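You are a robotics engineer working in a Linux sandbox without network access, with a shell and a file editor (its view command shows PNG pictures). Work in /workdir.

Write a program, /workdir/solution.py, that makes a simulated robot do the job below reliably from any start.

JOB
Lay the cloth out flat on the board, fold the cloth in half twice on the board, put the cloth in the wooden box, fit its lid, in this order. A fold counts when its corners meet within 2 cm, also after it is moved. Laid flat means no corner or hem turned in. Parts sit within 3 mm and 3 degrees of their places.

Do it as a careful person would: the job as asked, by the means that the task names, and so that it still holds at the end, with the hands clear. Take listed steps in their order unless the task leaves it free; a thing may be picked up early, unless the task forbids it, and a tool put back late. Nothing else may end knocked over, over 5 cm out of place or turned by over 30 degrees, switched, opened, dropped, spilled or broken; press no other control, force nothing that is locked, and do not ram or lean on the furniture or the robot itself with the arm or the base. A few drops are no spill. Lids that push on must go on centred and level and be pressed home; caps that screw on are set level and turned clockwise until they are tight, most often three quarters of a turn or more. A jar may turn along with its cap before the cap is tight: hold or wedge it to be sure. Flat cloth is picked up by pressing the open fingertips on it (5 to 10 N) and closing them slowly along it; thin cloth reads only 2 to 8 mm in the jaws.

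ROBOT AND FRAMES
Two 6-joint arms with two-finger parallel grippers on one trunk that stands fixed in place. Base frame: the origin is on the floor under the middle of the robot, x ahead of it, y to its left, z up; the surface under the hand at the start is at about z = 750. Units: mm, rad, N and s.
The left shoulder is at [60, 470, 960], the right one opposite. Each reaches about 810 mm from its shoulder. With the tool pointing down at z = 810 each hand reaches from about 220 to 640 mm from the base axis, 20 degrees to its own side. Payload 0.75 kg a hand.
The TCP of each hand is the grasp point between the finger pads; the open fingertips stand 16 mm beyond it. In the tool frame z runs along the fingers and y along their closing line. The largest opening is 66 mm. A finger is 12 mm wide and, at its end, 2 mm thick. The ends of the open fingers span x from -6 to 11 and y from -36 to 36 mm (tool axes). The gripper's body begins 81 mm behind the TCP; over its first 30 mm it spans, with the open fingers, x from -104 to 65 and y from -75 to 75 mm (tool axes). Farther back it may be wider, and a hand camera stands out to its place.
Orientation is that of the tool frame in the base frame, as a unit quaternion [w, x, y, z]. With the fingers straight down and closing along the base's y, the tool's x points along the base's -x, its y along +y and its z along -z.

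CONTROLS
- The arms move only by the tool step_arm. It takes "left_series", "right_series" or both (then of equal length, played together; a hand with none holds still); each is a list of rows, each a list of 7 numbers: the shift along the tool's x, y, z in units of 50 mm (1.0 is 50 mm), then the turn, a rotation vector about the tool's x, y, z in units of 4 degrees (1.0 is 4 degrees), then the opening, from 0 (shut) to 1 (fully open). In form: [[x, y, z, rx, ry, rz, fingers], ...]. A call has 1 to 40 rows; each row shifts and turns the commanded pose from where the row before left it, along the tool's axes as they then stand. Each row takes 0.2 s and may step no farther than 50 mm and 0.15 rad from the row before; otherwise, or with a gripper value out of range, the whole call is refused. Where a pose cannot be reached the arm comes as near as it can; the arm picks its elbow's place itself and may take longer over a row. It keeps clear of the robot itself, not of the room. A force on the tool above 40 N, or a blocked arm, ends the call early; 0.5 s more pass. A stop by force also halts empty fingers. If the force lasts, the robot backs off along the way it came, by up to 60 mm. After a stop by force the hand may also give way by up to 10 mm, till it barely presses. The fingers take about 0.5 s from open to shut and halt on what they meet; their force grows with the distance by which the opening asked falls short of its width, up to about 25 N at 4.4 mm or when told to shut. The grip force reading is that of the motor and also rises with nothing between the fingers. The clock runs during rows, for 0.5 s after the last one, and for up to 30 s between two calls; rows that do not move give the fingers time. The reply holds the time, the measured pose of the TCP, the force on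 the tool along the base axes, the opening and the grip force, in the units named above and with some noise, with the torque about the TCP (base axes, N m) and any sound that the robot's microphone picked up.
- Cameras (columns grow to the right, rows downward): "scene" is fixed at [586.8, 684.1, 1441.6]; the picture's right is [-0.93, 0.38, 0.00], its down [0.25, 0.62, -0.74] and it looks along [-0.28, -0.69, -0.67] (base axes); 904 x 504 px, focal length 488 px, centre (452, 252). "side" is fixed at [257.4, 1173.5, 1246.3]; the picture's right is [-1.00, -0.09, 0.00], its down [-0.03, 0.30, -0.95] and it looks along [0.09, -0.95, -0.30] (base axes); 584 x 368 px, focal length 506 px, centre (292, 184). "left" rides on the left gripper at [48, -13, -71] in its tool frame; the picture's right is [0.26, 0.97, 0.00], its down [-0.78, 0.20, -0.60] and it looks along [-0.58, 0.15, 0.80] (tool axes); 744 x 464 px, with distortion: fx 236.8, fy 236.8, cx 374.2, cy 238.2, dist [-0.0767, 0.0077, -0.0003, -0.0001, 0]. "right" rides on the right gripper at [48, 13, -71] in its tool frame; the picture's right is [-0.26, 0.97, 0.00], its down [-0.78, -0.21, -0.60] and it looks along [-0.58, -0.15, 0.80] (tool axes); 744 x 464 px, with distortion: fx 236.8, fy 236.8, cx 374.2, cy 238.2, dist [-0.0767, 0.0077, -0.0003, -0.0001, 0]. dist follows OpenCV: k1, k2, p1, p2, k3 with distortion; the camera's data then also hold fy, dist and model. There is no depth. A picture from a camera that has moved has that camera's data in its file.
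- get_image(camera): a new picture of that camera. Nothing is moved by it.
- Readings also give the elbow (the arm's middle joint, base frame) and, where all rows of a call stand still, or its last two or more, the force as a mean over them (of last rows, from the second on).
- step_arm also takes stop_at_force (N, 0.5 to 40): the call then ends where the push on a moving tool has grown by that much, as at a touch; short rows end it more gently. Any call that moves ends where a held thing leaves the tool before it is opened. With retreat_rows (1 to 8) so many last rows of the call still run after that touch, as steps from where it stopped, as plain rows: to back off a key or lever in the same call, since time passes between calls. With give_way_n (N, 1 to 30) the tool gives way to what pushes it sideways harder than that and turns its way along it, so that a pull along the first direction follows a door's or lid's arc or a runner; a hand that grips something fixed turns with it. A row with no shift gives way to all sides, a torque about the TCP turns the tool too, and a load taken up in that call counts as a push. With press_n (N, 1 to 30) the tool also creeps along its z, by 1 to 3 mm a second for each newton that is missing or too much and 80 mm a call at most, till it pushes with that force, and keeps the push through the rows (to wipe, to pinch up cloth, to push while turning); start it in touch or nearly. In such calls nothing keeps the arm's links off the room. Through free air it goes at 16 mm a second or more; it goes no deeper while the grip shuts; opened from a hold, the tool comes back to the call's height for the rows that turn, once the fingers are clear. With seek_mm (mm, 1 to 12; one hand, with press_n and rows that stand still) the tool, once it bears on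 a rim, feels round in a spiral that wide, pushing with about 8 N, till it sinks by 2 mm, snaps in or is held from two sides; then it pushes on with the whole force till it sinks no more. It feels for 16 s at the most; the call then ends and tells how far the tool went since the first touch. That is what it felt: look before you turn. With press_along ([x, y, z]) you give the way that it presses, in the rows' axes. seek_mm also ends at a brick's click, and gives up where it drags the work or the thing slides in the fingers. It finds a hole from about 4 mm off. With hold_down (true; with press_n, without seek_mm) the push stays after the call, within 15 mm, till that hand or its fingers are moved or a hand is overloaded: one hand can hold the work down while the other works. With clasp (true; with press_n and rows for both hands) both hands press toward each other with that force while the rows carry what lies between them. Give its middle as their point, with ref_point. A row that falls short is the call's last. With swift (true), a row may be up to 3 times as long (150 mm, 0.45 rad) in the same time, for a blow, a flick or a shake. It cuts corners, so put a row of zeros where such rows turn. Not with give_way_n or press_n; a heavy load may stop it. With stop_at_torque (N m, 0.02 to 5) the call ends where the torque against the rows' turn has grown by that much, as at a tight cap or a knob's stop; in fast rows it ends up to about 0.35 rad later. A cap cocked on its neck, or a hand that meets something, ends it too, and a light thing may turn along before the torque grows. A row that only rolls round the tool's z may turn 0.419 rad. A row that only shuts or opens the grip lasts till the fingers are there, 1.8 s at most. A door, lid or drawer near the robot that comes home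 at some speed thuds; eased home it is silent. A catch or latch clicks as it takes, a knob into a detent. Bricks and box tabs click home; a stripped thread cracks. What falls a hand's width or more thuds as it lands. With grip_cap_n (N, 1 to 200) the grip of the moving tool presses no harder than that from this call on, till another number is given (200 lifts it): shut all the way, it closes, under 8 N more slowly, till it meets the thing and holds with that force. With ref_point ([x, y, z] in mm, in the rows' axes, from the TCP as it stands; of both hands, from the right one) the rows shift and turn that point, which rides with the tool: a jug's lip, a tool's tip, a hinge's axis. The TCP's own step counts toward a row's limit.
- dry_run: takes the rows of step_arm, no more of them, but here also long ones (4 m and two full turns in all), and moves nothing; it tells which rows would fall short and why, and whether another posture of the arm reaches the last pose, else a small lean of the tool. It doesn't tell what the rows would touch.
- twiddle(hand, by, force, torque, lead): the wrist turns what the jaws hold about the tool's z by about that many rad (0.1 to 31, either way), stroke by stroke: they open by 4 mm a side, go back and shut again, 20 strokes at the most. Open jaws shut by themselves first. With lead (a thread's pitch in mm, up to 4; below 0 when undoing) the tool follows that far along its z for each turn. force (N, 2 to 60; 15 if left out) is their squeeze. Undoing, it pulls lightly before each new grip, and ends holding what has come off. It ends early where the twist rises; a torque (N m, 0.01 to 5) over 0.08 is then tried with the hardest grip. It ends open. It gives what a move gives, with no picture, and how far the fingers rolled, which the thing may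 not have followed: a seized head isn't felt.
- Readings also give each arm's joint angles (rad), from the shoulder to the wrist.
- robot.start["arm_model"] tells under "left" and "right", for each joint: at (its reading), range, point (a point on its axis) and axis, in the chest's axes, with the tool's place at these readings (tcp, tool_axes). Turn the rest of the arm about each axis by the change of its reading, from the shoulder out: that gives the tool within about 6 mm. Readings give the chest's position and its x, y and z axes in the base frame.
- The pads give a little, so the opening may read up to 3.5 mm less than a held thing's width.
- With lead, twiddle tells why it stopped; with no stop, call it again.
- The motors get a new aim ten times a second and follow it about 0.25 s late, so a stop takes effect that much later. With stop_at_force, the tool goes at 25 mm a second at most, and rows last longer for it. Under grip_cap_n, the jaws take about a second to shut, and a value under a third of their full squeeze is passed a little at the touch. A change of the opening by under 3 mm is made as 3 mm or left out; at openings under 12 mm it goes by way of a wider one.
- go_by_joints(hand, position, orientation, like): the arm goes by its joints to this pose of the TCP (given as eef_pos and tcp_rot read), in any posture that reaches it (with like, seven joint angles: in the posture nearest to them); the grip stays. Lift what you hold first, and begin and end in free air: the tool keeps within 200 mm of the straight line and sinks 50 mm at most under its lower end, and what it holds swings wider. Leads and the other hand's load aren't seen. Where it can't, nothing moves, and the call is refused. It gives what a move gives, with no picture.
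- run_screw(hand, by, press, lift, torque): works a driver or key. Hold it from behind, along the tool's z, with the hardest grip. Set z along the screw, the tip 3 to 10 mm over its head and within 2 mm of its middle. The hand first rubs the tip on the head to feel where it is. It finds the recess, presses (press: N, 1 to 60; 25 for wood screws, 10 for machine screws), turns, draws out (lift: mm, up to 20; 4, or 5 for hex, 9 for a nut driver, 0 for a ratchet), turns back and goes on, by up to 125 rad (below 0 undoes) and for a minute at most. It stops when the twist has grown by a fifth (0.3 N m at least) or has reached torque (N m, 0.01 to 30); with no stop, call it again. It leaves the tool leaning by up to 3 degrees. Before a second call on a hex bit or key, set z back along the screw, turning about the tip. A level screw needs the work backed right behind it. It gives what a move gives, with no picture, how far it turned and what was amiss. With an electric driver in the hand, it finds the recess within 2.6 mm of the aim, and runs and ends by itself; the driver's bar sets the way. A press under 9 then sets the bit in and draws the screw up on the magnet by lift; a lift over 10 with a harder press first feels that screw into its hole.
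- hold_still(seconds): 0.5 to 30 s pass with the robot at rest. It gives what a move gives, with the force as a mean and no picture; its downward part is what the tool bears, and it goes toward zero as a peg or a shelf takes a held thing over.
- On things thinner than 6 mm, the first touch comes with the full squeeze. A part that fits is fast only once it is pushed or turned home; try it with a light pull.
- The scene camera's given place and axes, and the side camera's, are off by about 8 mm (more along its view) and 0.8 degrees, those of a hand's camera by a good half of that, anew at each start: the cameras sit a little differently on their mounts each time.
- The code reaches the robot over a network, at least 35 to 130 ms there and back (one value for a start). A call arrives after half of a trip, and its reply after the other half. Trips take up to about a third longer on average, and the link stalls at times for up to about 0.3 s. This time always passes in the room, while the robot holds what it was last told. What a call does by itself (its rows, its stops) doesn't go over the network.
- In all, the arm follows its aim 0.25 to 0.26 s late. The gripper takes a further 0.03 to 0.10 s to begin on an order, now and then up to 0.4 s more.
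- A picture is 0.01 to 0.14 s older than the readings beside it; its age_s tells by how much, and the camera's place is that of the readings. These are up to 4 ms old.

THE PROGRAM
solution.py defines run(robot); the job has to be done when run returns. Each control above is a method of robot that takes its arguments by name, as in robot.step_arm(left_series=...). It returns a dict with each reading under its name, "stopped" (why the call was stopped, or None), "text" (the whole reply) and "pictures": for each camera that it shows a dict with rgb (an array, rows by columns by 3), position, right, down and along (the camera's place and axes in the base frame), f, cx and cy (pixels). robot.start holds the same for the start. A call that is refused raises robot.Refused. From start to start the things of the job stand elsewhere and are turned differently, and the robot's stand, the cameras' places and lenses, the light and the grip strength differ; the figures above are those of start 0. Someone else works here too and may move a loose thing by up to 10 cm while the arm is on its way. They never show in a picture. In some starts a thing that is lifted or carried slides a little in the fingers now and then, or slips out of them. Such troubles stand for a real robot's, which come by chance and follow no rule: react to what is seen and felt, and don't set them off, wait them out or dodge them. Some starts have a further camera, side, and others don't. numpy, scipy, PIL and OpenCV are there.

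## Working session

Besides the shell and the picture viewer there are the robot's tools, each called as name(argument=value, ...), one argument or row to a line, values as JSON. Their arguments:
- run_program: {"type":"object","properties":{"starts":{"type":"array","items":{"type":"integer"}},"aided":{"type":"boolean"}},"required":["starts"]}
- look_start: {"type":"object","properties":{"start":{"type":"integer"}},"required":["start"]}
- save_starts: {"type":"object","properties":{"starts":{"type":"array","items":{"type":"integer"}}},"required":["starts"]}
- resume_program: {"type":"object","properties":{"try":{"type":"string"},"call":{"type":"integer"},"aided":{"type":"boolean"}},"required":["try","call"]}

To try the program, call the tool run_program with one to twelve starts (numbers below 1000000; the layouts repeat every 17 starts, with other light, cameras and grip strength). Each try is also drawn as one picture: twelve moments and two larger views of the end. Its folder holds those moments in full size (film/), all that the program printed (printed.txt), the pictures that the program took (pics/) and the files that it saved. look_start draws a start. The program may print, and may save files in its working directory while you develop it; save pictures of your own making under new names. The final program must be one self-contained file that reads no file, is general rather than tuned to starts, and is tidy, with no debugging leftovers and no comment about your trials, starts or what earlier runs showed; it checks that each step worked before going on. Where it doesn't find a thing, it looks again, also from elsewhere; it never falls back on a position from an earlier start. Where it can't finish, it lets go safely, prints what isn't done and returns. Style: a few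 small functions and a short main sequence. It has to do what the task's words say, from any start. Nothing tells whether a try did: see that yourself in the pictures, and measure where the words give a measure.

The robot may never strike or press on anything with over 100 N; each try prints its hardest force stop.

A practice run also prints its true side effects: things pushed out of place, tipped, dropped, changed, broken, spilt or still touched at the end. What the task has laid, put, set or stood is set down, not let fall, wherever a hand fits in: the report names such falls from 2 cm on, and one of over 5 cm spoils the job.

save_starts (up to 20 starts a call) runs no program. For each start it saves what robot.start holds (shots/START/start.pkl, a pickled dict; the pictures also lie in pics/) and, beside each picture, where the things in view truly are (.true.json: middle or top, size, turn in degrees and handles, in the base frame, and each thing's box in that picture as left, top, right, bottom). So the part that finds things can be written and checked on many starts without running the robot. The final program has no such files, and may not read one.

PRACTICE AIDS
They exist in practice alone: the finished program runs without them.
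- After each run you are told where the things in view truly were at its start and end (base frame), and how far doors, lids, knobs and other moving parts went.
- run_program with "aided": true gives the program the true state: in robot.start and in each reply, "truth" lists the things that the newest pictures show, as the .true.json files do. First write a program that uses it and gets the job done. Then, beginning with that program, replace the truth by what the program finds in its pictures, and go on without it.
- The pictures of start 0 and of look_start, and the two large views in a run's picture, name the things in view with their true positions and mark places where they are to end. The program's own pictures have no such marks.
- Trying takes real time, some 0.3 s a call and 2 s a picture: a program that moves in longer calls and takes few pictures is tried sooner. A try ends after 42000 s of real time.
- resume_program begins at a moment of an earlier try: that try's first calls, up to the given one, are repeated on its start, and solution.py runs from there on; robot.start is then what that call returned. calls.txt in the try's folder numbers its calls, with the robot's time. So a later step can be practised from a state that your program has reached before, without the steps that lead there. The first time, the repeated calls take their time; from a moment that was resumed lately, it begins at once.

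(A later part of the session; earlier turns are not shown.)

```bash
cd /workdir && cat src/a_head.py src/b_arm.py src/c_view.py
```

```text
"""Spread a cloth on the board, fold it twice, put it in the wooden box and fit the lid.

Lengths are in mm and angles in rad, in the base frame. A hand's pose is the point between
its fingertips and the tool's rotation matrix.
"""
from collections import namedtuple
from contextlib import contextmanager, suppress
from itertools import combinations, permutations, product, zip_longest

import cv2
import numpy as np
from scipy import ndimage
from scipy.optimize import least_squares
from scipy.spatial.transform import Rotation
from scipy.special import expit

BOARD, BOARD_HEIGHT = 420.0, 6.0
CLOTH, NEARLY_OPEN = 315.0, .78
BOX, BOX_HEIGHT, BOX_DEPTH = 216.0, 45.0, 39.0
LID_HEIGHT, LID_PLATE, KNOB = 14.0, 7.0, 28.0
UPPER_ARM, FOREARM, HAND, FINGER = np.array([59.55, 0.0, 300.0]), 300.0, 215.7, 16.0
X, Y, UP = np.eye(3)
DEG, QUARTER = np.pi / 180, np.pi / 2

Square = namedtuple("Square", "centre yaw")
Corner = namedtuple("Corner", "place inward merit", defaults=(1.0,))
Step = namedtuple("Step", "tip rot opening", defaults=(None, None, None))


class Trouble(Exception):
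    """A step could not be done as planned."""


# ---------------------------------------------------------------- geometry

def turn(vector):
    return cv2.Rodrigues(np.asarray(vector, float))[0]


def turn_between(first, second):
    return Rotation.from_matrix(first.T @ second).as_rotvec()


def length(vectors):
    return np.linalg.norm(vectors, axis=-1)


def mix(first, second, share):
    return first + (second - first) * share


def heading(angle):
    return np.array([np.cos(angle), np.sin(angle), 0.0])


def bearing(vector):
    return np.arctan2(vector[1], vector[0])


def wrap(angle, period=2 * np.pi):
    return (angle + period / 2) % period - period / 2


def place_on(square, ahead, left, up=0.0):
    """A point given from the middle of a square, along its sides."""
    return square.centre + turn(UP * square.yaw) @ np.array([ahead, left, up], float)


def off_centre(square, points):
    """How far points lie from the middle of a square, along whichever of its sides that is farther."""
    return abs((points - square.centre) @ turn(UP * square.yaw))[..., :2].max(-1)


def shifted(steps, shift):
    return {arm: Step(step.tip + shift, step.rot) for arm, step in steps.items()}


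def pointing(yaw, lean=0.0):
    """Fingers down with the camera facing yaw, and the fingertips leant that way."""
    return turn(UP * yaw) @ turn(-Y * lean) @ np.diag([-1.0, 1.0, -1.0])


# ---------------------------------------------------------------- arms

class Arm:
    """Kinematics of one arm, with the errors of its joints, its foot and its camera."""

    SPREAD = np.r_[np.array([1, .5, .5, 3, 3, 4]) * DEG, 6, 4, 3, 6, 6, 6, [.5 * DEG] * 3, .01, 2, 2]
    BODY = np.array([(x, y * side, z) for side in (1, -1) for x, y, z in (
        (0, 40, 0), (0, 68, -80), (-30, 76, -97), (30, 76, -97), (-104, 25, -100), (68, 25, -90))])

    def __init__(self, name, reading):
        self.name, self.side = name, 1 if name == "left" else -1
        self.shoulder = np.array([60.0, 470.0 * self.side, 960.0])
        self.error = np.zeros(len(self.SPREAD))
        self.read(reading)
        self.aim, self.opening = None, 1.0
        self.goal = Step(*self.pose())
        picture = reading["pictures"][name]
        self.mount = (self.goal.rot.T @ (picture["position"] - self.goal.tip),
                      self.goal.rot.T @ camera_axes(picture))

    def read(self, reading):
        self.joints = np.delete(reading[self.name + "_joint angles"], 2)
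        self.joints[[0, 3, 5]] *= -self.side
        self.planned = self.joints
        self.width = reading[self.name + "_width"]
        self.squeeze = reading[self.name + "_grasp_force"]

    @property
    def holding(self):
        return self.opening == 0 and self.width > .7

    def forward(self, q):
        upper = turn(UP * q[0]) @ turn(Y * q[1])
        fore = upper @ turn(Y * (q[2] - QUARTER))
        rot = fore @ turn(X * q[3]) @ turn(Y * q[4]) @ turn(X * q[5]) @ turn(Y * QUARTER)
        return self.shoulder + upper @ UPPER_ARM + fore[:, 0] * FOREARM + rot[:, 2] * HAND, rot

    def pose(self, joints=None):
        """The true pose at these joint readings."""
        tip, rot = self.forward((self.joints if joints is None else joints) + self.error[:6])
        return tip + self.error[6:9], rot

    def solve(self, tip, rot):
        """The joint readings at a true pose; NaN where it is too far."""
        wrist = tip - self.error[6:9] - rot[:, 2] * HAND - self.shoulder
        out, far, upper = length(wrist[:2]), length(wrist), length(UPPER_ARM)
        if far > upper + FOREARM:
            return np.full(6, np.nan)
        lean = np.arctan2(out, wrist[2])
        lean -= np.arccos((upper ** 2 + far ** 2 - FOREARM ** 2) / (2 * upper * far))
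        dip = np.arctan2(upper * np.cos(lean) - wrist[2], out - upper * np.sin(lean))
        lean -= np.arctan2(UPPER_ARM[0], UPPER_ARM[2])
        m = (turn(UP * bearing(wrist)) @ turn(Y * dip)).T @ rot @ turn(-Y * QUARTER)
        return np.array([bearing(wrist), lean, dip - lean + QUARTER, np.arctan2(m[1, 0], -m[2, 0]),
                         np.arccos(m[0, 0]), np.arctan2(m[0, 1], m[0, 2])]) - self.error[:6]

    def reaches(self, tip, rot):
        """Whether the joints allow a pose and the hand keeps off the robot's base plate."""
        q = self.solve(tip, rot)
        body = tip + self.BODY @ rot.T
        over_plate = (body[:, 0] < 178) & (abs(body[:, 1]) < 660) & (body[:, 2] < 852)
        return bool(q[1] < 1.19 and .55 < q[2] < 2.9 and abs(q[3]) < 2.9 and .25 < q[4] < 2.12
                    and abs(q[5]) < 2.95 and not over_plate.any())

    def step_to(self, tip, rot, opening=None, back=0.0):
        """A step to this pose, or back from it along the fingers, which lean as far as the arm's reach asks."""
        axis = heading(bearing(tip - self.shoulder) - QUARTER)
        for angle in sorted(np.arange(-30, 76, 3) * DEG, key=abs):
            leant = turn(axis * angle) @ rot
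            if self.reaches(tip - leant[:, 2] * back, leant):
                return Step(tip - leant[:, 2] * back, leant, opening)
        raise Trouble(f"the {self.name} hand does not reach {np.round(tip)}")

    def level_step(self, tip, yaw, opening, slack=0, least=0):
        """A step to tip with both fingertips level, facing within slack degrees of yaw; or None."""
        leans = range(least or -36, 46, 3)
        for lean, off in sorted(product(leans, range(-slack, slack + 1, 10)),
                                key=lambda choice: abs(choice[0] - 5) + abs(choice[1])):
            rot = pointing(yaw + off * DEG, lean * DEG)
            if all(self.reaches(tip + UP * up, rot) for up in (-8, 60)):
                return Step(tip, rot, opening)
        return None

    @staticmethod
    def lag(joints, motion):
        """How far friction and weight keep the joints behind their aim in a motion."""
        forward = np.array([.15, -.1 - .5 * joints[1], .13, .2, .13, .2])
        backward = -np.array([.15, 1.34 + 1.3 * joints[1], .9, .2, .35, .2])
        return mix(backward, forward, np.clip(.5 + motion / (.3 * DEG), 0, 1)) * DEG

    def rows(self, aims):
        """The rows of step_arm that lead through these joint angles."""
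        poses = [self.forward(aim) for aim in aims]
        return np.array([[*(b - a - (b_rot - a_rot)[:, 2] * FINGER) @ a_rot / 50,
                          *turn_between(a_rot, b_rot) / (4 * DEG), self.opening]
                         for (a, a_rot), (b, b_rot) in zip(poses, poses[1:])])

    def rows_needed(self, step, speed):
        if step.tip is None:
            return 1
        rows = self.rows(np.linspace(self.planned, self.solve(step.tip, step.rot), 7))
        return int(6 * max(length(rows[:, :3]).max() * 250 / speed, length(rows[:, 3:6]).max() / 1.9) + 1.6)

    def rows_to(self, step, count):
        """Make a step the new goal. Gives its rows, which take up the lag as early as they can."""
        opening, aims = self.opening, [self.aim] * (count + 1)
        self.opening = opening if step.opening is None else step.opening
        if step.tip is not None:
            start, self.planned, self.goal = self.planned, self.solve(step.tip, step.rot), step
            lags = self.aim - start, self.lag(self.planned, self.planned - start)
            for ramp in range(1, count + 1):
                aims = np.linspace(start, self.planned, count + 1)
                aims += mix(*lags, np.minimum(np.arange(count + 1) / ramp, 1)[:, None])
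                if (length(self.rows(aims)[:, :6].reshape(-1, 2, 3)) < (1, 2.14)).all():
                    break
        self.aim, rows = aims[-1], self.rows(aims)
        rows[:, 6] = np.linspace(opening, self.opening, count + 1)[1:]
        return rows.tolist()

    def view(self, picture, joints=None):
        """A picture of this hand's camera, placed where the camera truly is."""
        tip, rot = self.pose(joints)
        place, axes = self.mount
        place = place + self.error[9:12]
        edges = [np.cross(Y, 12 * X - place)]
        edges += [np.cross([24, 0, 60], [8, 29 * side, 0] - place) * side for side in (1, -1)]
        return View(picture, tip + rot @ place, rot @ turn(self.error[12:15]) @ axes, self.error[15:],
                    rot @ np.transpose(edges))


# ---------------------------------------------------------------- pictures

def camera_axes(picture):
    axes = np.column_stack([picture[key] for key in ("right", "down", "along")])
    return Rotation.from_matrix(axes).as_matrix()


def developed(picture):
    return dict(picture, smooth=cv2.GaussianBlur(picture["rgb"].astype(np.float32), (0, 0), .7) + 4)


def warmth(colours):
    """Clearly positive on wood and on the board, clearly negative on the blue table."""
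    return np.log(colours[..., 0] / colours[..., 2])


class View:
    """A picture with the place, axes and lens of its camera."""

    def __init__(self, picture, place, axes, lens_error=(0, 0, 0), fingers=-np.outer(UP, [1, 1, 1])):
        self.image, self.place, self.axes, self.fingers = picture["smooth"], place, axes, fingers
        self.focal = np.array([picture["f"], picture.get("fy", picture["f"])]) * (1 + lens_error[0])
        self.middle = np.array([picture["cx"], picture["cy"]]) - .5 + lens_error[1:]
        self.distortion = np.array(picture.get("dist", np.zeros(5)), float)

    def pixels(self, points):
        seen = (points - self.place) @ self.axes
        x, y = np.moveaxis(seen[..., :2] / np.maximum(seen[..., 2:], 1.0), -1, 0)
        k1, k2, p1, p2, k3 = self.distortion
        r2 = np.minimum(x * x + y * y, 9)
        scale = 1 + r2 * (k1 + r2 * (k2 + r2 * k3)) + 2 * (p1 * y + p2 * x) * (r2 < 9)
        return np.stack([x * scale + p2 * r2, y * scale + p1 * r2], -1) * self.focal + self.middle

    def colours(self, pixels):
        """Colours at a 2-D array of pixels; black outside the picture."""
        pixels = np.clip(pixels, -9, 4000).astype(np.float32)
        return cv2.remap(self.image, pixels, None, cv2.INTER_LINEAR, borderValue=(4, 4, 4))

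    def shows(self, points):
        """Whether points are in the picture, and before the open fingers or between them."""
        pixels = self.pixels(points)
        inside = (pixels > 2) & (pixels < np.array(self.image.shape[1::-1]) - 3)
        free = (points - self.place) @ self.fingers > 0
        return inside.all(-1) & (free[..., 0] | free[..., 1:].all(-1))


def slab_outline(square, size, height, eye):
    """Points on the outline of a square slab as seen from eye, and the outline's direction there."""
    points, ways = [], []
    for out in (heading(square.yaw + k * QUARTER) for k in range(4)):
        middle, way = square.centre + out * size / 2, np.cross(UP, out)
        middle = middle - UP * height * ((eye - middle) @ out > 0)
        points += [middle + way * size * share for share in np.linspace(-.46, .46, 24)]
        ways += [way] * 24
    return np.array(points), np.array(ways)


def find_edges(view, points, ways, reach):
    """Where brown first gives way to blue across an expected outline: found, pixels, normals."""
    pixels = view.pixels(points)
    along = view.pixels(points + ways) - pixels
    normals = along[:, ::-1] * [-1, 1] / (length(along)[:, None] + 1e-9)
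    offsets = np.arange(-reach - 3, reach + 3.1, .5)
    colours = view.colours(pixels[:, None] + offsets[:, None] * normals[:, None])
    warm, tint = warmth(colours), colours[..., 0] - colours[..., 2]
    crossing = (warm[:, :-12] > .3) & (warm[:, 12:] < -.17)
    crossing &= np.arange(crossing.shape[1]) < crossing.argmax(1)[:, None] + 12
    fall = (tint[:, 4:-8] - tint[:, 8:-4]) * crossing
    first = fall.argmax(1)
    profile = np.take_along_axis(tint, first[:, None] + np.arange(13), 1)
    brown = np.clip((profile - profile[:, -1:]) / (profile[:, :1] - profile[:, -1:] + 1e-6), 0, 1)
    shift = offsets[first] + (brown.sum(1) - .5) / 2
    return fall.max(1) > 3, pixels + shift[:, None] * normals, normals


def fit_outlines(model, size, reaches, extra=lambda: ()):
    """Fit the size unknowns of model, which gives (view, points, ways) for each picture.

    The unknowns are in units of their expected spread. Gives them and the edge points that agree.
    """
    def misses(x):
        return np.concatenate([((view.pixels(points) - pixels) * normals).sum(1)[found]
                               for (view, points, _), (found, pixels, normals) in zip(model(x), edges)])

    def cost(x):
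        miss = misses(x) * 8 / reach
        return np.r_[np.sign(miss) * np.sqrt(np.log1p(miss ** 2)), extra(), x]

    x = np.zeros(size)
    for reach in reaches:
        edges = [find_edges(*outline, reach) for outline in model(x)]
        x = least_squares(cost, x, max_nfev=12).x
    return x, int((abs(misses(x)) < 1.5).sum())


def ground(centre, yaw, half, pitch):
    """A level grid of points; its first index runs along yaw and its second to the left of that."""
    line = np.arange(-half, half + 1, pitch, dtype=float)
    return centre + line[:, None, None] * heading(yaw) + line[:, None] * heading(yaw + QUARTER)


def find_square(view, around, half, size, allowed=lambda points: True):
    """The square of this size that is most brown within and most blue around, and its score."""
    best, inner = (-np.inf, None), int(size / 5) | 1
    for yaw in np.arange(0, 90, 3) * DEG:
        points = ground(around, yaw, half, 5)
        colours = view.colours(view.pixels(points))
        brown = (warmth(colours) > .3) & (colours[..., 0] > 1.12 * colours[..., 1]) & allowed(points)
        blue = (warmth(colours) < -.17).astype(float)
        rim = [ndimage.uniform_filter(blue, n) * n * n for n in (inner + 6, inner)]
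        score = ndimage.uniform_filter(brown - blue, inner) + .5 * (rim[0] - rim[1]) / (12 * inner + 36)
        if score.max() > best[0]:
            best = score.max(), Square(points.reshape(-1, 3)[score.argmax()], yaw)
    return best


def fingertip_pixels(views, expected):
    """The inner end of each open finger: the peak of what stays colourless in all these pictures."""
    colour = np.mean([np.ptp(view.image, axis=2) for view in views], 0)
    parts = ndimage.label(colour < .45 * np.median(colour[:150]))[0]
    across = (expected[1] - expected[0]) / length(expected[1] - expected[0])
    found = []
    for (column, row), inward in zip(expected.astype(int) - 45, (across, -across)):
        window = parts[row:row + 90, column:column + 90]
        finger = np.argwhere(window == np.bincount(window.ravel(), minlength=2)[1:].argmax() + 1)[:, ::-1]
        if not len(finger):
            return None
        found.append(finger[(finger @ (across[::-1] * [1, -1] + .7 * inward)).argmax()] + (column, row))
    return np.array(found)
```

```bash
cd /workdir && cat src/d_rig.py
```

```text
# ---------------------------------------------------------------- moving

class Rig:
    """The robot: moves both arms together and takes pictures."""

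    def __init__(self, robot):
        self.robot = robot
        self.arms = self.left, self.right = [Arm(name, robot.start) for name in ("left", "right")]
        self.scene_error, self.board = np.zeros(6), None

    def picture(self, camera):
        return developed(self.robot.get_image(camera=camera)["pictures"][camera])

    def scene(self, picture=None):
        picture = picture or self.picture("scene")
        return View(picture, picture["position"] + self.scene_error[:3],
                    turn(self.scene_error[3:]) @ camera_axes(picture))

    def look(self, arm):
        return arm.view(self.picture(arm.name))

    def read(self, reading):
        for arm in (self.left, self.right):
            arm.read(reading)
        return reading["stopped"] or ("a hand fell short" if "out of reach" in reading["text"] else None)

    def anchor(self, arm):
        """Rows count from the commanded pose: make that the pose at which the hand stands."""
        arm.aim = arm.joints + arm.lag(arm.joints, 0)
        tip, rot = arm.forward(arm.aim)
        like = np.insert(arm.aim * np.where([1, 0, 0, 1, 0, 1], -arm.side, 1), 2, 0)
        try:
            self.read(self.robot.go_by_joints(
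                hand=arm.name, position=(tip - rot[:, 2] * FINGER).tolist(), like=like.tolist(),
                orientation=np.roll(Rotation.from_matrix(rot).as_quat(), 1).tolist()))
        except self.robot.Refused as refusal:
            print("going on from the pose as read:", refusal)

    def move(self, paths, speed=220.0, tries=3, **options):
        """Take each hand along its steps, all in time with each other."""
        loaded = [arm for arm in paths if arm.holding and all(not step.opening for step in paths[arm])]
        for arm, steps in paths.items():
            if any(step.tip is not None and np.isnan(arm.solve(*step[:2])).any() for step in steps):
                raise Trouble(f"the way is out of the {arm.name} hand's reach")
            if arm.aim is None:
                self.anchor(arm)
        rows = {arm: [] for arm in paths}
        for steps in zip_longest(*paths.values(), fillvalue=Step()):
            count = max(arm.rows_needed(step, speed) for arm, step in zip(paths, steps))
            for arm, step in zip(paths, steps):
                rows[arm] += arm.rows_to(step, count)
        for first in range(0, len(rows[arm]), 40):
            series = {arm.name + "_series": rows[arm][first:first + 40] for arm in paths}
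            stopped = self.read(self.robot.step_arm(**series, **options))
            if stopped:
                break
        if stopped or "press_n" in options:
            for arm in paths:
                arm.aim, arm.goal = None, Step(*arm.pose())
        if not all(arm.holding for arm in loaded):
            raise Trouble("a hand lost its hold")
        if stopped:
            # The stop for a lost load also comes when only a loose layer of cloth leaves the fingers.
            if tries == 1 or not ("left the tool" in stopped or "fell short" in stopped):
                raise Trouble(stopped)
            passed = np.argmin([length(step.tip - arm.goal.tip) for step in paths[arm] if step.tip is not None] or 0)
            self.move({arm: steps[passed:] for arm, steps in paths.items()}, speed, tries - 1)

    def carry(self, *targets, speed=200.0, **options):
        """Take the hands through these targets as if a bar joined them."""
        arms = list(targets[0])
        paths = {arm: [] for arm in arms}
        for start, end in zip([{arm: arm.goal for arm in arms}, *targets], targets):
            tips = np.array([[target[arm].tip for arm in arms] for target in (start, end)])
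            middles = tips.mean(1)
            spokes = tips - middles[:, None]
            swing = wrap(bearing(spokes[1, 0]) - bearing(spokes[0, 0]))
            turns = {arm: turn_between(start[arm].rot, end[arm].rot) for arm in arms}
            count = max(*length(tips[1] - tips[0]) / 60, *length(list(turns.values())) / .35)
            for share in np.linspace(0, 1, int(count) + 2)[1:]:
                for arm, first, last in zip(arms, *spokes):
                    spoke = turn(UP * swing * share) @ mix(first, turn(-UP * swing) @ last, share)
                    rot = start[arm].rot @ turn(turns[arm] * share)
                    paths[arm].append(arm.step_to(mix(*middles, share) + spoke, rot))
        self.move(paths, speed, **options)

    def press(self, holds, force, openings, slides=None, **options):
        """Press down while the fingers go through these openings. Till they are shut, each row slides the hand."""
        series = {arm.name + "_series": [
            [*(slides[arm] @ hold.rot / 50 if slides and opening else (0, 0, 0)), 0, 0, 0,
             min(opening, hold.opening or 1)] for opening in openings] for arm, hold in holds.items()}
        along = -np.mean([arm.pose()[1][2] for arm in holds], 0)
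        stopped = self.read(self.robot.step_arm(**series, press_n=force, press_along=along.tolist(), **options))
        for arm, rows in zip(holds, series.values()):
            arm.aim, arm.goal, arm.opening = None, Step(*arm.pose()), rows[-1][6]
        return stopped

    def feel_board(self, arms):
        """Correct the height of hands whose fingertips are pressed on the board."""
        for arm in arms:
            if off_centre(self.board, arm.goal.tip) < BOARD / 2 - 20:
                arm.error[8] += np.clip(self.board.centre[2] + 1.5 - arm.goal.tip[2], -5, 5) / 2

    def rise(self, arm):
        """A step straight up, clear of what stands on the table."""
        return arm.step_to(arm.goal.tip + UP * max(self.board.centre[2] + 120 - arm.goal.tip[2], 0), arm.goal.rot)

    def park(self, arms):
        """Take these hands out of the way, each to its own side."""
        if arms:
            self.move({arm: [self.rise(arm), arm.step_to(arm.shoulder + [300, 60 * arm.side, 70], pointing(0))]
                       for arm in arms})

    def grip(self, arms, opening):
        self.move({arm: [Step(opening=opening)] for arm in arms})


def calibrate(rig):
    """Find the board, and fit the errors of the arms and cameras to its edges seen from many sides."""
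    scene = rig.picture("scene")
    score, rough = find_square(rig.scene(scene), np.array([400.0, -150.0, 746.0]), 850, BOARD)
    if score < .7:
        raise Trouble("the board is not in view")
    rough = Square(rough.centre, wrap(rough.yaw + 20 * DEG, QUARTER) - 20 * DEG)
    rig.arms = [arm for arm in rig.arms if length(rough.centre - arm.shoulder) < 900]
    shots = []
    for ahead, out, up, yaw, lean in ((-60, 230, 260, 30, -10), (-90, 190, 150, -10, -5), (0, 330, 230, 85, 5),
                                      (90, 270, 190, 130, 5), (40, 200, 290, 80, -5)):
        rig.move({arm: [arm.step_to(place_on(rough, ahead, out * arm.side, up),
                                    pointing(rough.yaw - yaw * DEG * arm.side, lean * DEG), 1.0), Step(), Step()]
                  for arm in rig.arms})
        shots += [(arm, rig.picture(arm.name), arm.joints) for arm in rig.arms]

    def finger_ends(arm):
        picture, joints = next(shot[1:] for shot in shots if shot[0] is arm)
        tip, rot = arm.pose(joints)
        return arm.view(picture, joints).pixels(tip + np.array([[8, -33.4, 0], [8, 33.4, 0]]) @ rot.T)

    def finger_misses():
        return 2 * np.ravel([finger_ends(arm) - seen for arm, seen in ends.items() if seen is not None])

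    def model(x):
        rig.board = Square(rough.centre + x[:3] * 25, rough.yaw + x[3] * 3 * DEG)
        rig.scene_error = x[4:10] * np.repeat([10, .8 * DEG], 3)
        for arm, error in zip(rig.arms, x[10:].reshape(len(rig.arms), -1)):
            arm.error = error * Arm.SPREAD
        views = [rig.scene(scene)] + [arm.view(picture, joints) for arm, picture, joints in shots]
        return [(view, *slab_outline(rig.board, BOARD, BOARD_HEIGHT, view.place)) for view in views]

    ends = {arm: fingertip_pixels([arm.view(*shot[1:]) for shot in shots if shot[0] is arm], finger_ends(arm))
            for arm in rig.arms}
    x, agreeing = fit_outlines(model, 10 + len(Arm.SPREAD) * len(rig.arms), (45, 25, 10, 4), finger_misses)
    model(x)
    if agreeing < 25 * len(shots):
        raise Trouble("the cameras do not agree on the board")
```

```bash
cd /workdir && cat src/e_sight.py src/f_cloth.py
```

```text
# ---------------------------------------------------------------- seeing the cloth

class Cloth:
    """The cloth as seen from above: a level grid with its footprint."""

    PITCH = 2.0

    def __init__(self, views, around, board, half=300):
        self.points = ground(np.r_[around[:2], board.centre[2] + 2], 0, half, self.PITCH)
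        shown = np.array([view.shows(self.points) for view in views])
        colours = np.array([view.colours(view.pixels(self.points)) for view in views])
        pale = np.array([self.pale(view, seen, board) for view, seen in zip(views, colours)])
        allowed = (self.points[..., 0] > 150) | (abs(self.points[..., 1]) > 680)
        allowed &= (abs((self.points - board.centre) @ turn(UP * board.yaw)) < (280, 590, 9)).all(-1)
        parts = ndimage.label(ndimage.binary_opening(
            (pale | ~shown).all(0) & pale.any(0) & allowed, np.ones((3, 3))))[0]
        largest = parts == np.bincount(parts.ravel(), minlength=2)[1:].argmax() + 1
        self.mask = ndimage.binary_fill_holes(ndimage.binary_closing(largest, np.ones((3, 3))))
        self.whole = ndimage.binary_erosion(shown.any(0), iterations=3)[self.mask].all()
        self.cells = self.points[self.mask]
        self.share = len(self.cells) * (self.PITCH / CLOTH) ** 2
        self.roomy = (self.points - board.centre) @ heading(board.yaw + QUARTER) > 10 - BOARD / 2
        self.raised = pale.any(0) & ~pale.all(0) & shown.all(0)

    @staticmethod
    def pale(view, colours, board):
        """Which colours are neither blue like the table nor as dark or as yellow as the board."""
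        brown = view.colours(view.pixels(ground(*board, BOARD / 2 - 6, 6)))
        brown = brown[(warmth(brown) > .33) & (brown[..., 0] > np.maximum(1.17 * brown[..., 1], 70))]
        _, board_green, board_blue = np.median(brown, 0) if len(brown) > 200 else (130, 100, 75)
        green, blue = colours[..., 1], colours[..., 2]
        warm = warmth(colours) > -.12
        bright = blue > np.maximum(1.25 * board_blue, .58 * ndimage.maximum_filter(blue * warm, 7))
        return ndimage.binary_closing(warm & bright & (green / blue < .96 * board_green / board_blue))

    def at(self, layer, points):
        cells = (np.asarray(points) - self.points[0, 0])[..., :2] / self.PITCH
        return ndimage.map_coordinates(layer.astype(float), np.moveaxis(cells, -1, 0), order=1)

    def corner(self, first, second):
        """Where the edges meet that face these two ways."""
        inner = self.cells[(self.cells @ (first + second)).argmax()] - 32 * (first + second)
        steps, band = np.arange(.5, 60)[:, None, None], np.arange(-20, 21, 4)[:, None]
        return inner + sum(way * np.median(self.at(self.mask, inner + steps * way + band * other).sum(0))
                           for way, other in permutations((first, second)))

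    def frame(self, near):
        """The rectangle around the cloth: its middle, its yaw nearest to near, and its two sizes."""
        middle, sizes, angle = cv2.minAreaRect(self.cells[:, :2].astype(np.float32))
        quarters = round((near - angle * DEG) / QUARTER)
        return np.r_[middle, self.cells[0, 2]], angle * DEG + quarters * QUARTER, np.roll(sizes, quarters)

    def outer_corners(self, near):
        """The corners of the cloth as a rectangle: far left, near left, near right and far right."""
        way, across, _ = turn(UP * self.frame(near)[1]).T
        return np.array([self.corner(way * out, across * side) for out, side in ((1, 1), (-1, 1), (-1, -1), (1, -1))])

    def tips(self):
        """The tips of the outline, likeliest first. The cloth's own corners are sharp, low and far out."""
        def around(layer, radius):
            disc = length(ground(np.zeros(3), 0, radius, self.PITCH)) < radius
            return cv2.filter2D(layer.astype(float), -1, disc / disc.sum())

        blunt = np.where(self.mask, around(self.mask, 30), 1)
        odds = 6.7 - 26 * blunt - 6 * around(self.raised, 36) + length(self.points - self.cells.mean(0)) / 65
        peaks = (odds == ndimage.maximum_filter(odds, 25)) & (blunt < .45) & self.roomy
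        return sorted((Corner(place, bearing(self.cells[length(self.cells - place) < 45].mean(0) - place), chance)
                       for place, chance in zip(self.points[peaks], expit(odds[peaks]))), key=lambda tip: -tip.merit)

    def square_corners(self):
        """The places where the outline is most like a right angle, the best first."""
        line = np.arange(-21, 70, self.PITCH)
        wedge, found = np.float32(np.minimum.outer(line, line) > 0), []
        for yaw in np.arange(0, 360, 4) * DEG:
            points = ground(self.cells.mean(0), yaw, 300, self.PITCH)
            misfit = cv2.matchTemplate(np.float32(self.at(self.mask, points)), wedge, cv2.TM_SQDIFF) / wedge.size
            found += [Corner(points[i + 10:i + 12, j + 10:j + 12].mean((0, 1)), yaw + QUARTER / 2, 1 - misfit[i, j])
                      for i, j in np.argwhere((misfit == ndimage.minimum_filter(misfit, 31)) & (misfit < .07))]
        found.sort(key=lambda corner: -corner.merit)
        return [corner for k, corner in enumerate(found)
                if all(length(corner.place - better.place) > 50 for better in found[:k])]


def lookout(arm, centre):
    """A pose from which this hand's camera sees the surroundings of centre, clear of the fingers."""
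    for back, off in product(range(190, 600, 50), (90, 75, 60, 45)):
        yaw, lean = -arm.side * off * DEG, np.arctan2(back + 160, 440) - 22 * DEG
        tip, rot = centre - heading(yaw) * back + UP * 370, pointing(yaw, lean) @ turn(UP * arm.side * 10 * DEG)
        if arm.reaches(tip, rot):
            return Step(tip, rot, 1.0)
    raise Trouble(f"the {arm.name} hand cannot look at {np.round(centre)}")


def survey(rig, centre):
    """Lift the hands and take a picture of centre with each of them."""
    if any(arm.holding for arm in rig.arms):
        let_go(rig)
    rig.move({arm: [rig.rise(arm), lookout(arm, centre), Step()] for arm in rig.arms})
    return [rig.look(arm) for arm in rig.arms]


def find_cloth(rig, expected):
    """Look for the cloth where it is expected, then all along the table."""
    for centre in (expected, *(place_on(rig.board, 0, left) for left in (0, 360, -250))):
        for _ in range(2):
            cloth = Cloth(survey(rig, centre), centre, rig.board)
            if cloth.share < .07:
                break
            if cloth.whole:
                return cloth
            centre = cloth.cells.mean(0)
        else:
            return cloth
    raise Trouble("the cloth is not in view")


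# ---------------------------------------------------------------- spreading the cloth

def work_place(rig, ahead=32, aside=28):
    """A place at most so far from the middle of the board, drawn toward where both hands reach best."""
    toward = (np.array([420.0, 0, 0]) - rig.board.centre) @ turn(UP * rig.board.yaw)
    return place_on(rig.board, np.clip(toward[0], -ahead, ahead), np.clip(toward[1], -aside, aside))


def open_place(rig):
    """A place for the open cloth where the hands have room on both sides of it."""
    return np.array([400.0, max(rig.board.centre[1] + 65, 0), rig.board.centre[2]])


def apart(holds):
    """Whether two hands at these poses keep off each other."""
    (first, first_rot, _), (second, second_rot, _) = holds.values()
    way = heading(bearing(second - first))
    body = np.vstack([Arm.BODY, [(side * 45, 0, -HAND) for side in (1, -1)]])
    return (body @ first_rot.T @ way).max() - (body @ second_rot.T @ way).min() + 20 < length(second - first)


def pinch(rig, holds, force=7, slides=None):
    """Press the open fingertips down and close them slowly on the cloth. Gives where they were pressed."""
    if not all(holds.values()):
        raise Trouble("the cloth is out of reach")
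    rig.park([arm for arm in rig.arms if arm not in holds and not arm.holding])
    rig.move({arm: [arm.step_to(hold.tip + UP * 110, *hold[1:])] for arm, hold in holds.items()}, tries=1)
    pressed = {}
    for tilt in (0, 1.5 * DEG, -1.5 * DEG):
        rig.move({arm: [Step(hold.tip + UP * up, hold.rot @ turn(X * tilt)) for up in (50, 20, 7)]
                  for arm, hold in holds.items()}, 130)
        rig.press(holds, force, [1.0] * 8)
        rig.feel_board(holds)
        pressed.update({arm: Step(arm.goal.tip, hold.rot) for arm, hold in holds.items()})
        widest = max(hold.opening for hold in holds.values())
        stopped = rig.press(holds, force, [*np.arange(widest - .06, .17, -.06), 0.0, 0.0], slides, grip_cap_n=22)
        for squeeze in (23, 24):
            if stopped or min(arm.squeeze for arm in holds) < 12:
                stopped = rig.press(holds, min(force, 8), [0.0] * 3, grip_cap_n=squeeze)
        holds = {arm: Step(*hold[:2], min(hold.opening + .12, 1)) for arm, hold in holds.items() if not arm.holding}
        if not holds:
            return pressed
        rig.move({arm: [arm.step_to(arm.goal.tip + UP * 30, hold.rot), Step(opening=hold.opening)]
                  for arm, hold in holds.items()})
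    raise Trouble("the fingers did not catch the cloth")


def unpinch(rig, holds, slides=None):
    """Open the fingers while they press down, which draws the pinched ridge flat."""
    rig.press(holds, 3, [0.0] * 6 + [*np.linspace(.2, .6, 7)], slides)


def let_go(rig):
    """Lower what hangs in the hands to the board, and open them."""
    loaded = {arm: arm.goal for arm in rig.arms if arm.holding}
    if any(step.tip[2] > rig.board.centre[2] + 65 for step in loaded.values()):
        middle = np.mean([step.tip for step in loaded.values()], 0)
        ends = {arm: Step(work_place(rig) + np.clip(step.tip - middle, -140, 140) * (X + Y), step.rot)
                for arm, step in loaded.items()}
        with suppress(Trouble):
            rig.park([arm for arm in rig.arms if arm not in loaded])
            rig.carry({arm: rig.rise(arm) for arm in loaded}, shifted(ends, UP * 150), shifted(ends, UP * 20))
    rig.grip(rig.arms, 1.0)


def slide_cloth(rig, start, goal):
    """Press on the cloth with both hands, and slide it from the middle and yaw of start to those of goal."""
    def ends(share, up):
        lead, yaw = min(share * 2.5, 1), mix(start.yaw, goal.yaw, share)
        return {arm: Step(start.centre + shift * lead + turn(UP * yaw) @ [0, arm.side * (108 + 10 * lead), up],
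                          pointing(yaw + facing, lean * DEG))
                for arm, facing, lean in zip(rig.arms, (-QUARTER, 0), (5, 20))}

    shift = goal.centre - start.centre
    shift += shift * min(18 / length(shift), 1)
    rig.move({arm: [arm.step_to(*step[:2], 1.0)] for arm, step in ends(0, 110).items()})
    rig.carry(ends(0, 16), speed=130)
    rig.press(ends(0, 0), 6, [1.0] * 10)
    rig.carry(*(ends(share, 2) for share in (.2, .4, .6, .8, 1)), speed=60, press_n=6)


def lay_down(rig, ends, way, drop):
    """Trail the hanging cloth onto the board along way, till the hands are at ends."""
    path = [shifted(ends, (UP * up - way * back) * drop) for back, up in (
        (1.2, 1.1), (1.18, 1.0), (.97, .88), (.54, .54), (.28, .18), (.17, .04), (0, 0))]
    rig.carry(path[0])
    rig.carry(*path[1:], speed=160)


def tip_hold(arm, tip):
    """A pose with the fingers astride a tip, or as nearly so as the arm reaches; or None."""
    place = tip.place + heading(tip.inward) * 21
    outward = bearing(place - arm.shoulder)
    facing = outward + wrap(tip.inward - outward, np.pi)
    return arm.level_step(place, facing, 1.0, 20) or arm.level_step(place, facing, .8, 90)


def corner_hold(arm, corner, way):
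    """A pose with both fingers on a corner, closing along the hem that runs most nearly this way; or None."""
    other, hem = sorted((heading(corner.inward + sign * QUARTER / 2) for sign in (1, -1)), key=way.dot)
    tip = corner.place + hem * 33 + other * 17
    outward = bearing(tip - arm.shoulder) / 2
    return arm.level_step(tip, outward + wrap(bearing(other) - outward, np.pi), .68, 20)


def turned_hold(arm, hold, tip, angle):
    """A level pose at tip, turned from hold by this angle as far as the wrist allows."""
    yaw = bearing(hold.rot[:, 1]) - QUARTER
    outward = bearing(tip - arm.shoulder)
    yaw = outward + np.clip(wrap(yaw - outward) + wrap(angle), -2.2, 2.2)
    return arm.level_step(tip, yaw, None, 30) or Step(tip, pointing(yaw))


def fetch(rig, place):
    """Bring the cloth from a place on the right back to the board. Gives where it then lies."""
    holds = {rig.right: rig.right.level_step(place, bearing(place - rig.right.shoulder), .7, 40)}
    pinch(rig, holds, 8)
    rig.carry(shifted(holds, UP * 350))
    let_go(rig)
    return work_place(rig)


def shake_out(rig, cloth):
    """Hang the cloth from the left hand and lay it down lengthwise. Gives where it then lies."""
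    hold = next(filter(None, (tip_hold(rig.left, tip) for tip in cloth.tips())), None)
    if not hold:
        return fetch(rig, cloth.cells[length(cloth.cells - work_place(rig)).argsort()[len(cloth.cells) // 10]])
    end = Step(np.array([370.0, -90.0, rig.board.centre[2] + 10]), pointing(-60 * DEG))
    pinch(rig, {rig.left: hold})
    rig.carry({rig.left: Step(hold.tip + UP * 330, hold.rot)})
    lay_down(rig, {rig.left: end}, -Y, 410)
    SAY('DO shake')
    rig.grip([rig.left], 1.0)
    return end.tip + Y * 190


def best_pair(rig, cloth, used):
    """The tips that are likeliest to be the ends of one hem, one for each hand and not both just used."""
    def rating(pair):
        span = length(pair[0].place - pair[1].place)
        again = all(length((used - tip.place)[:, :2]).min() < 65 for tip in pair)
        handy = np.interp(span, (140, 250, 330, 350), (0, 1, 1, .3))
        handy *= abs(pair[0].place - pair[1].place)[1] / span + 3
        return pair[0].merit * pair[1].merit * handy / (1 + 9 * again)

    for pair in sorted(filter(rating, combinations(cloth.tips(), 2)), key=rating, reverse=True)[:8]:
        for left, right in sorted(permutations(pair), key=lambda order: order[1].place[1]):
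            holds = {rig.left: tip_hold(rig.left, left), rig.right: tip_hold(rig.right, right)}
            if left.place[1] > right.place[1] - 80 and all(holds.values()) and apart(holds):
                return {rig.left: left, rig.right: right}
    return None


def draw_taut(rig, holds, span):
    """Draw the hands apart, high over the table, till the cloth holds them back. Gives its length between them."""
    for span in np.arange(min(span - 12, 260), 440, 18):
        rig.carry({arm: Step(open_place(rig) + Y * arm.side * span / 2 + UP * 330, hold.rot)
                   for arm, hold in holds.items()})
        reached = length(rig.left.pose()[0] - rig.right.pose()[0])
        if reached < span - 12:
            break
    return reached - 13


def stretch_out(rig, cloth, pair):
    """Hang the cloth by two tips, draw it taut and lay it down. Gives where it then lies."""
    def ends(span):
        middle = open_place(rig) + way * 137 + Y * max(span / 2 - 190, 0) + UP * 8
        return {arm: turned_hold(arm, hold, middle + Y * arm.side * span / 2,
                                 bearing(-way - Y * arm.side) - pair[arm].inward) for arm, hold in holds.items()}

    holds = {arm: tip_hold(arm, tip) for arm, tip in pair.items()}
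    left, right = (hold.tip for hold in holds.values())
    way = X * np.sign(np.cross(left - right, cloth.cells.mean(0) - right)[2])
    pinch(rig, holds)
    rig.carry(shifted(holds, UP * 200))
    span = draw_taut(rig, ends(CLOTH - 25), length(left - right))
    lay_down(rig, ends(span), way, np.interp(span, (300, 400), (285, 215)))
    SAY('DO stretch', int(span), [arm.width for arm in holds], int(way[0]))
    rig.grip(holds, 1.0)
    return open_place(rig)


def hem_holds(rig, corners):
    """Holds on two of these corners that end one hem, and the length that it lacks; or None."""
    def rating(pair):
        return -sum(corner.merit + .02 * abs(np.cos(corner.inward)) for corner in pair)

    for left, right in sorted(permutations(corners, 2), key=rating):
        hem = left.place - right.place
        way, angles = hem / length(hem), wrap(np.array([right.inward, left.inward + np.pi]) - bearing(hem))
        if 265 < length(hem) < 335 and way[1] > .5 and angles.prod() < 0 and abs(abs(angles) - .8).max() < .45:
            holds = {rig.left: corner_hold(rig.left, left, -way), rig.right: corner_hold(rig.right, right, way)}
            if all(holds.values()) and apart(holds):
                return holds, CLOTH - length(hem)
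    return None


def take_hem(rig, holds, lack, middle):
    """Pinch and lift both ends of a hem. Gives the poses that will hold it stretched across middle."""
    left, right = (hold.tip for hold in holds.values())
    along, across = bearing(left - right), rig.board.yaw + QUARTER
    pinch(rig, holds, slides={arm: -2 * arm.side * heading(along) for arm in holds})
    span = length(rig.left.goal.tip - rig.right.goal.tip) + lack - 6
    SAY('DO hem', [(a.width, rig.robot.nearest(a.goal.tip)[:2]) for a in holds], round(lack), round(span))
    rig.carry(shifted(holds, UP * 200 + (work_place(rig) - mix(left, right, .5)) / 2))
    return {arm: turned_hold(arm, hold, middle + heading(across) * arm.side * span / 2, across - along)
            for arm, hold in holds.items()}


def release_hem(rig, ends):
    """Set the hands down inward, so that the corners trail outward, and draw the hem flat."""
    outward = {arm: arm.side * heading(rig.board.yaw + QUARTER) for arm in ends}
    rig.move({arm: [Step(end.tip - outward[arm] * 10 + UP * 7, end.rot)] for arm, end in ends.items()}, 40)
    unpinch(rig, ends, {arm: outward[arm] * 5.8 for arm in ends})


def lay_flat(rig, cloth, holds, lack):
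    """Hang the cloth by both ends of a hem and trail it onto the board. Gives where it then lies."""
    left, right = (hold.tip for hold in holds.values())
    way = heading(rig.board.yaw) * np.sign(np.cross(left - right, cloth.cells.mean(0) - right)[2])
    ends = take_hem(rig, holds, lack, work_place(rig) - X * 6 + way * 138)
    lay_down(rig, shifted(ends, UP * 20), way, 275)
    release_hem(rig, ends)
    return work_place(rig)


def comb_hem(rig, cloth, arm, ends):
    """Lift the middle of a side hem, and draw its ends through the nearly shut fingers of the hand on that side."""
    def held(along, up):
        return holder.step_to(middle - out * 22 + way * end * along + UP * up, pointing(bearing(out), 40 * DEG))

    def jaws(along, inside, up, roll, opening):
        rot = pointing(bearing(way * end * along / 330 - out), 54 * DEG)
        rot = rot @ turn(-UP * (90 + (90 - roll) * end) * DEG * arm.side)
        lower = middle - out * inside + way * end * along + UP * up
        return arm.step_to(lower + rot[:, 1] * np.sign(rot[2, 1]) * opening * 33, rot, opening)

    holder, (middle, yaw, _) = rig.arms[arm is rig.left], cloth.frame(0)
    way, out = heading(yaw), heading(yaw + arm.side * QUARTER)
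    middle = middle + out * cloth.at(cloth.mask, middle + np.arange(220)[:, None] * out).sum()
    hold = {holder: holder.level_step(middle - out * 19, bearing(out), .66, 10, 6)}
    pinch(rig, hold)
    SAY('DO comb', arm.name[0], ends, holder.width)
    for end in ends:
        rig.move({holder: [held(0, 58)]})
        rig.move({arm: [jaws(10, -40, up, 50, .8) for up in (100, 25)]})
        rig.move({arm: [jaws(10, -25, 6, 50, .8), Step(), jaws(10, 34, 5, 50, .8)]}, 80)
        rig.move({arm: [jaws(30, 40, 12, 65, .55), jaws(50, 44, 16, 80, .2)], holder: [held(0, 46), held(0, 34)]}, 60)
        rig.move({arm: [Step(opening=.045), Step(), Step()]}, grip_cap_n=200)
        rig.robot.both(('bit', arm.width, arm.squeeze), [arm])
        if arm.squeeze < 8:
            rig.move({holder: [held(-back, 25) for back in (5, 20, 35)],
                      arm: [jaws(along, 46, 14, 90, .045) for along in (80, 120, 155)]}, 60)
        rig.move({arm: [Step(opening=.5), arm.step_to(arm.goal.tip + out * 86 + UP * 70, arm.goal.rot)]})
    rig.move({holder: [Step(hold[holder].tip + UP * 10, hold[holder].rot)]}, 100)
    unpinch(rig, hold)


def turned_in(cloth):
    """For each outer corner of the open cloth, whether it is blunt or one of its hems is short."""
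    corners = cloth.outer_corners(0)
    short = length(corners - np.roll(corners, 1, 0)) < CLOTH - 15
    return (length(cloth.cells - corners[:, None]).min(1) > 9) | short | np.roll(short, -1)


def comb_corners(rig, cloth):
    """Comb out the corners that are turned in. Gives the cloth as it then lies."""
    middle, yaw, _ = cloth.frame(0)
    deep, wide = np.std(cloth.cells @ turn(UP * yaw), 0)[:2] * 12 ** .5
    if wide < min(deep - 8, CLOTH - 13):
        slide_cloth(rig, Square(middle, yaw), Square(work_place(rig), QUARTER))
        SAY('DO turn', round(deep), round(wide))
        cloth = find_cloth(rig, work_place(rig))
    flawed, (middle, yaw, _) = turned_in(cloth), cloth.frame(0)
    goal = open_place(rig) if flawed[2:].any() else open_place(rig) * (X + UP) + Y * min(middle[1], -5)
    if flawed.any() and (length(goal - middle) > 22 or abs(yaw) > 12 * DEG):
        slide_cloth(rig, Square(middle, yaw), Square(goal, 0))
        SAY('DO slide', middle.round(), goal.round())
        cloth = find_cloth(rig, goal)
    for arm, far_and_near in ((rig.right, flawed[:1:-1]), (rig.left, flawed[:2])):
        if far_and_near.any():
            with recovering(rig):
                comb_hem(rig, cloth, arm, np.array([1, -1])[far_and_near])
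            cloth = find_cloth(rig, goal)
            rig.robot.t and lies_flat(cloth, rig.board)
    return cloth


def lies_flat(cloth, board):
    """Whether the cloth is a full square with four sharp corners, all on the board."""
    corners = cloth.outer_corners(0)
    SAY('flat?', round(cloth.share, 2), *([length(corners - np.roll(corners, 1, 0)).round(), length(cloth.cells - corners[:, None]).min(1).round(), int(off_centre(board, corners).max()), [round(float(1 - c.merit), 3) for c in cloth.square_corners()[:5]]] if cloth.share > .7 else []))
    return cloth.share > .95 and not turned_in(cloth).any() and off_centre(board, corners).max() < BOARD / 2 - 4


def spread(rig):
    """Shake, stretch and comb the cloth till it lies flat on the board."""
    place, used, shares = place_on(rig.board, 0, 300), np.zeros((1, 3)), []
    for _ in range(P['rounds']):
        with recovering(rig):
            cloth = find_cloth(rig, place)
            if lies_flat(cloth, rig.board):
                return cloth
            if rig.robot.t > P.get('until', 9999): break
            place, shares = cloth.cells.mean(0), [*shares, cloth.share]
            if cloth.share > NEARLY_OPEN:
                cloth = comb_corners(rig, cloth)
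            stuck = len(shares) > 4 and max(shares[-3:]) < min(max(shares[:-3]) + .05, NEARLY_OPEN)
            hem, pair = hem_holds(rig, cloth.square_corners()), best_pair(rig, cloth, used)
            if stuck or np.ptp(cloth.cells, axis=0).max() < 240 or not (hem or pair):
                place, shares = shake_out(rig, cloth), []
            else:
                place = lay_flat(rig, cloth, *hem) if hem else stretch_out(rig, cloth, pair)
        used = np.array([arm.goal.tip for arm in rig.arms])
    raise Trouble("the cloth does not come to lie flat")


@contextmanager
def recovering(rig):
    """Report trouble, let go safely and carry on."""
    try:
        yield
    except (Trouble, rig.robot.Refused) as trouble:
        SAY('TROUBLE', [arm.width for arm in rig.arms])
        print(trouble)
        with suppress(Trouble, rig.robot.Refused):
            let_go(rig)
```

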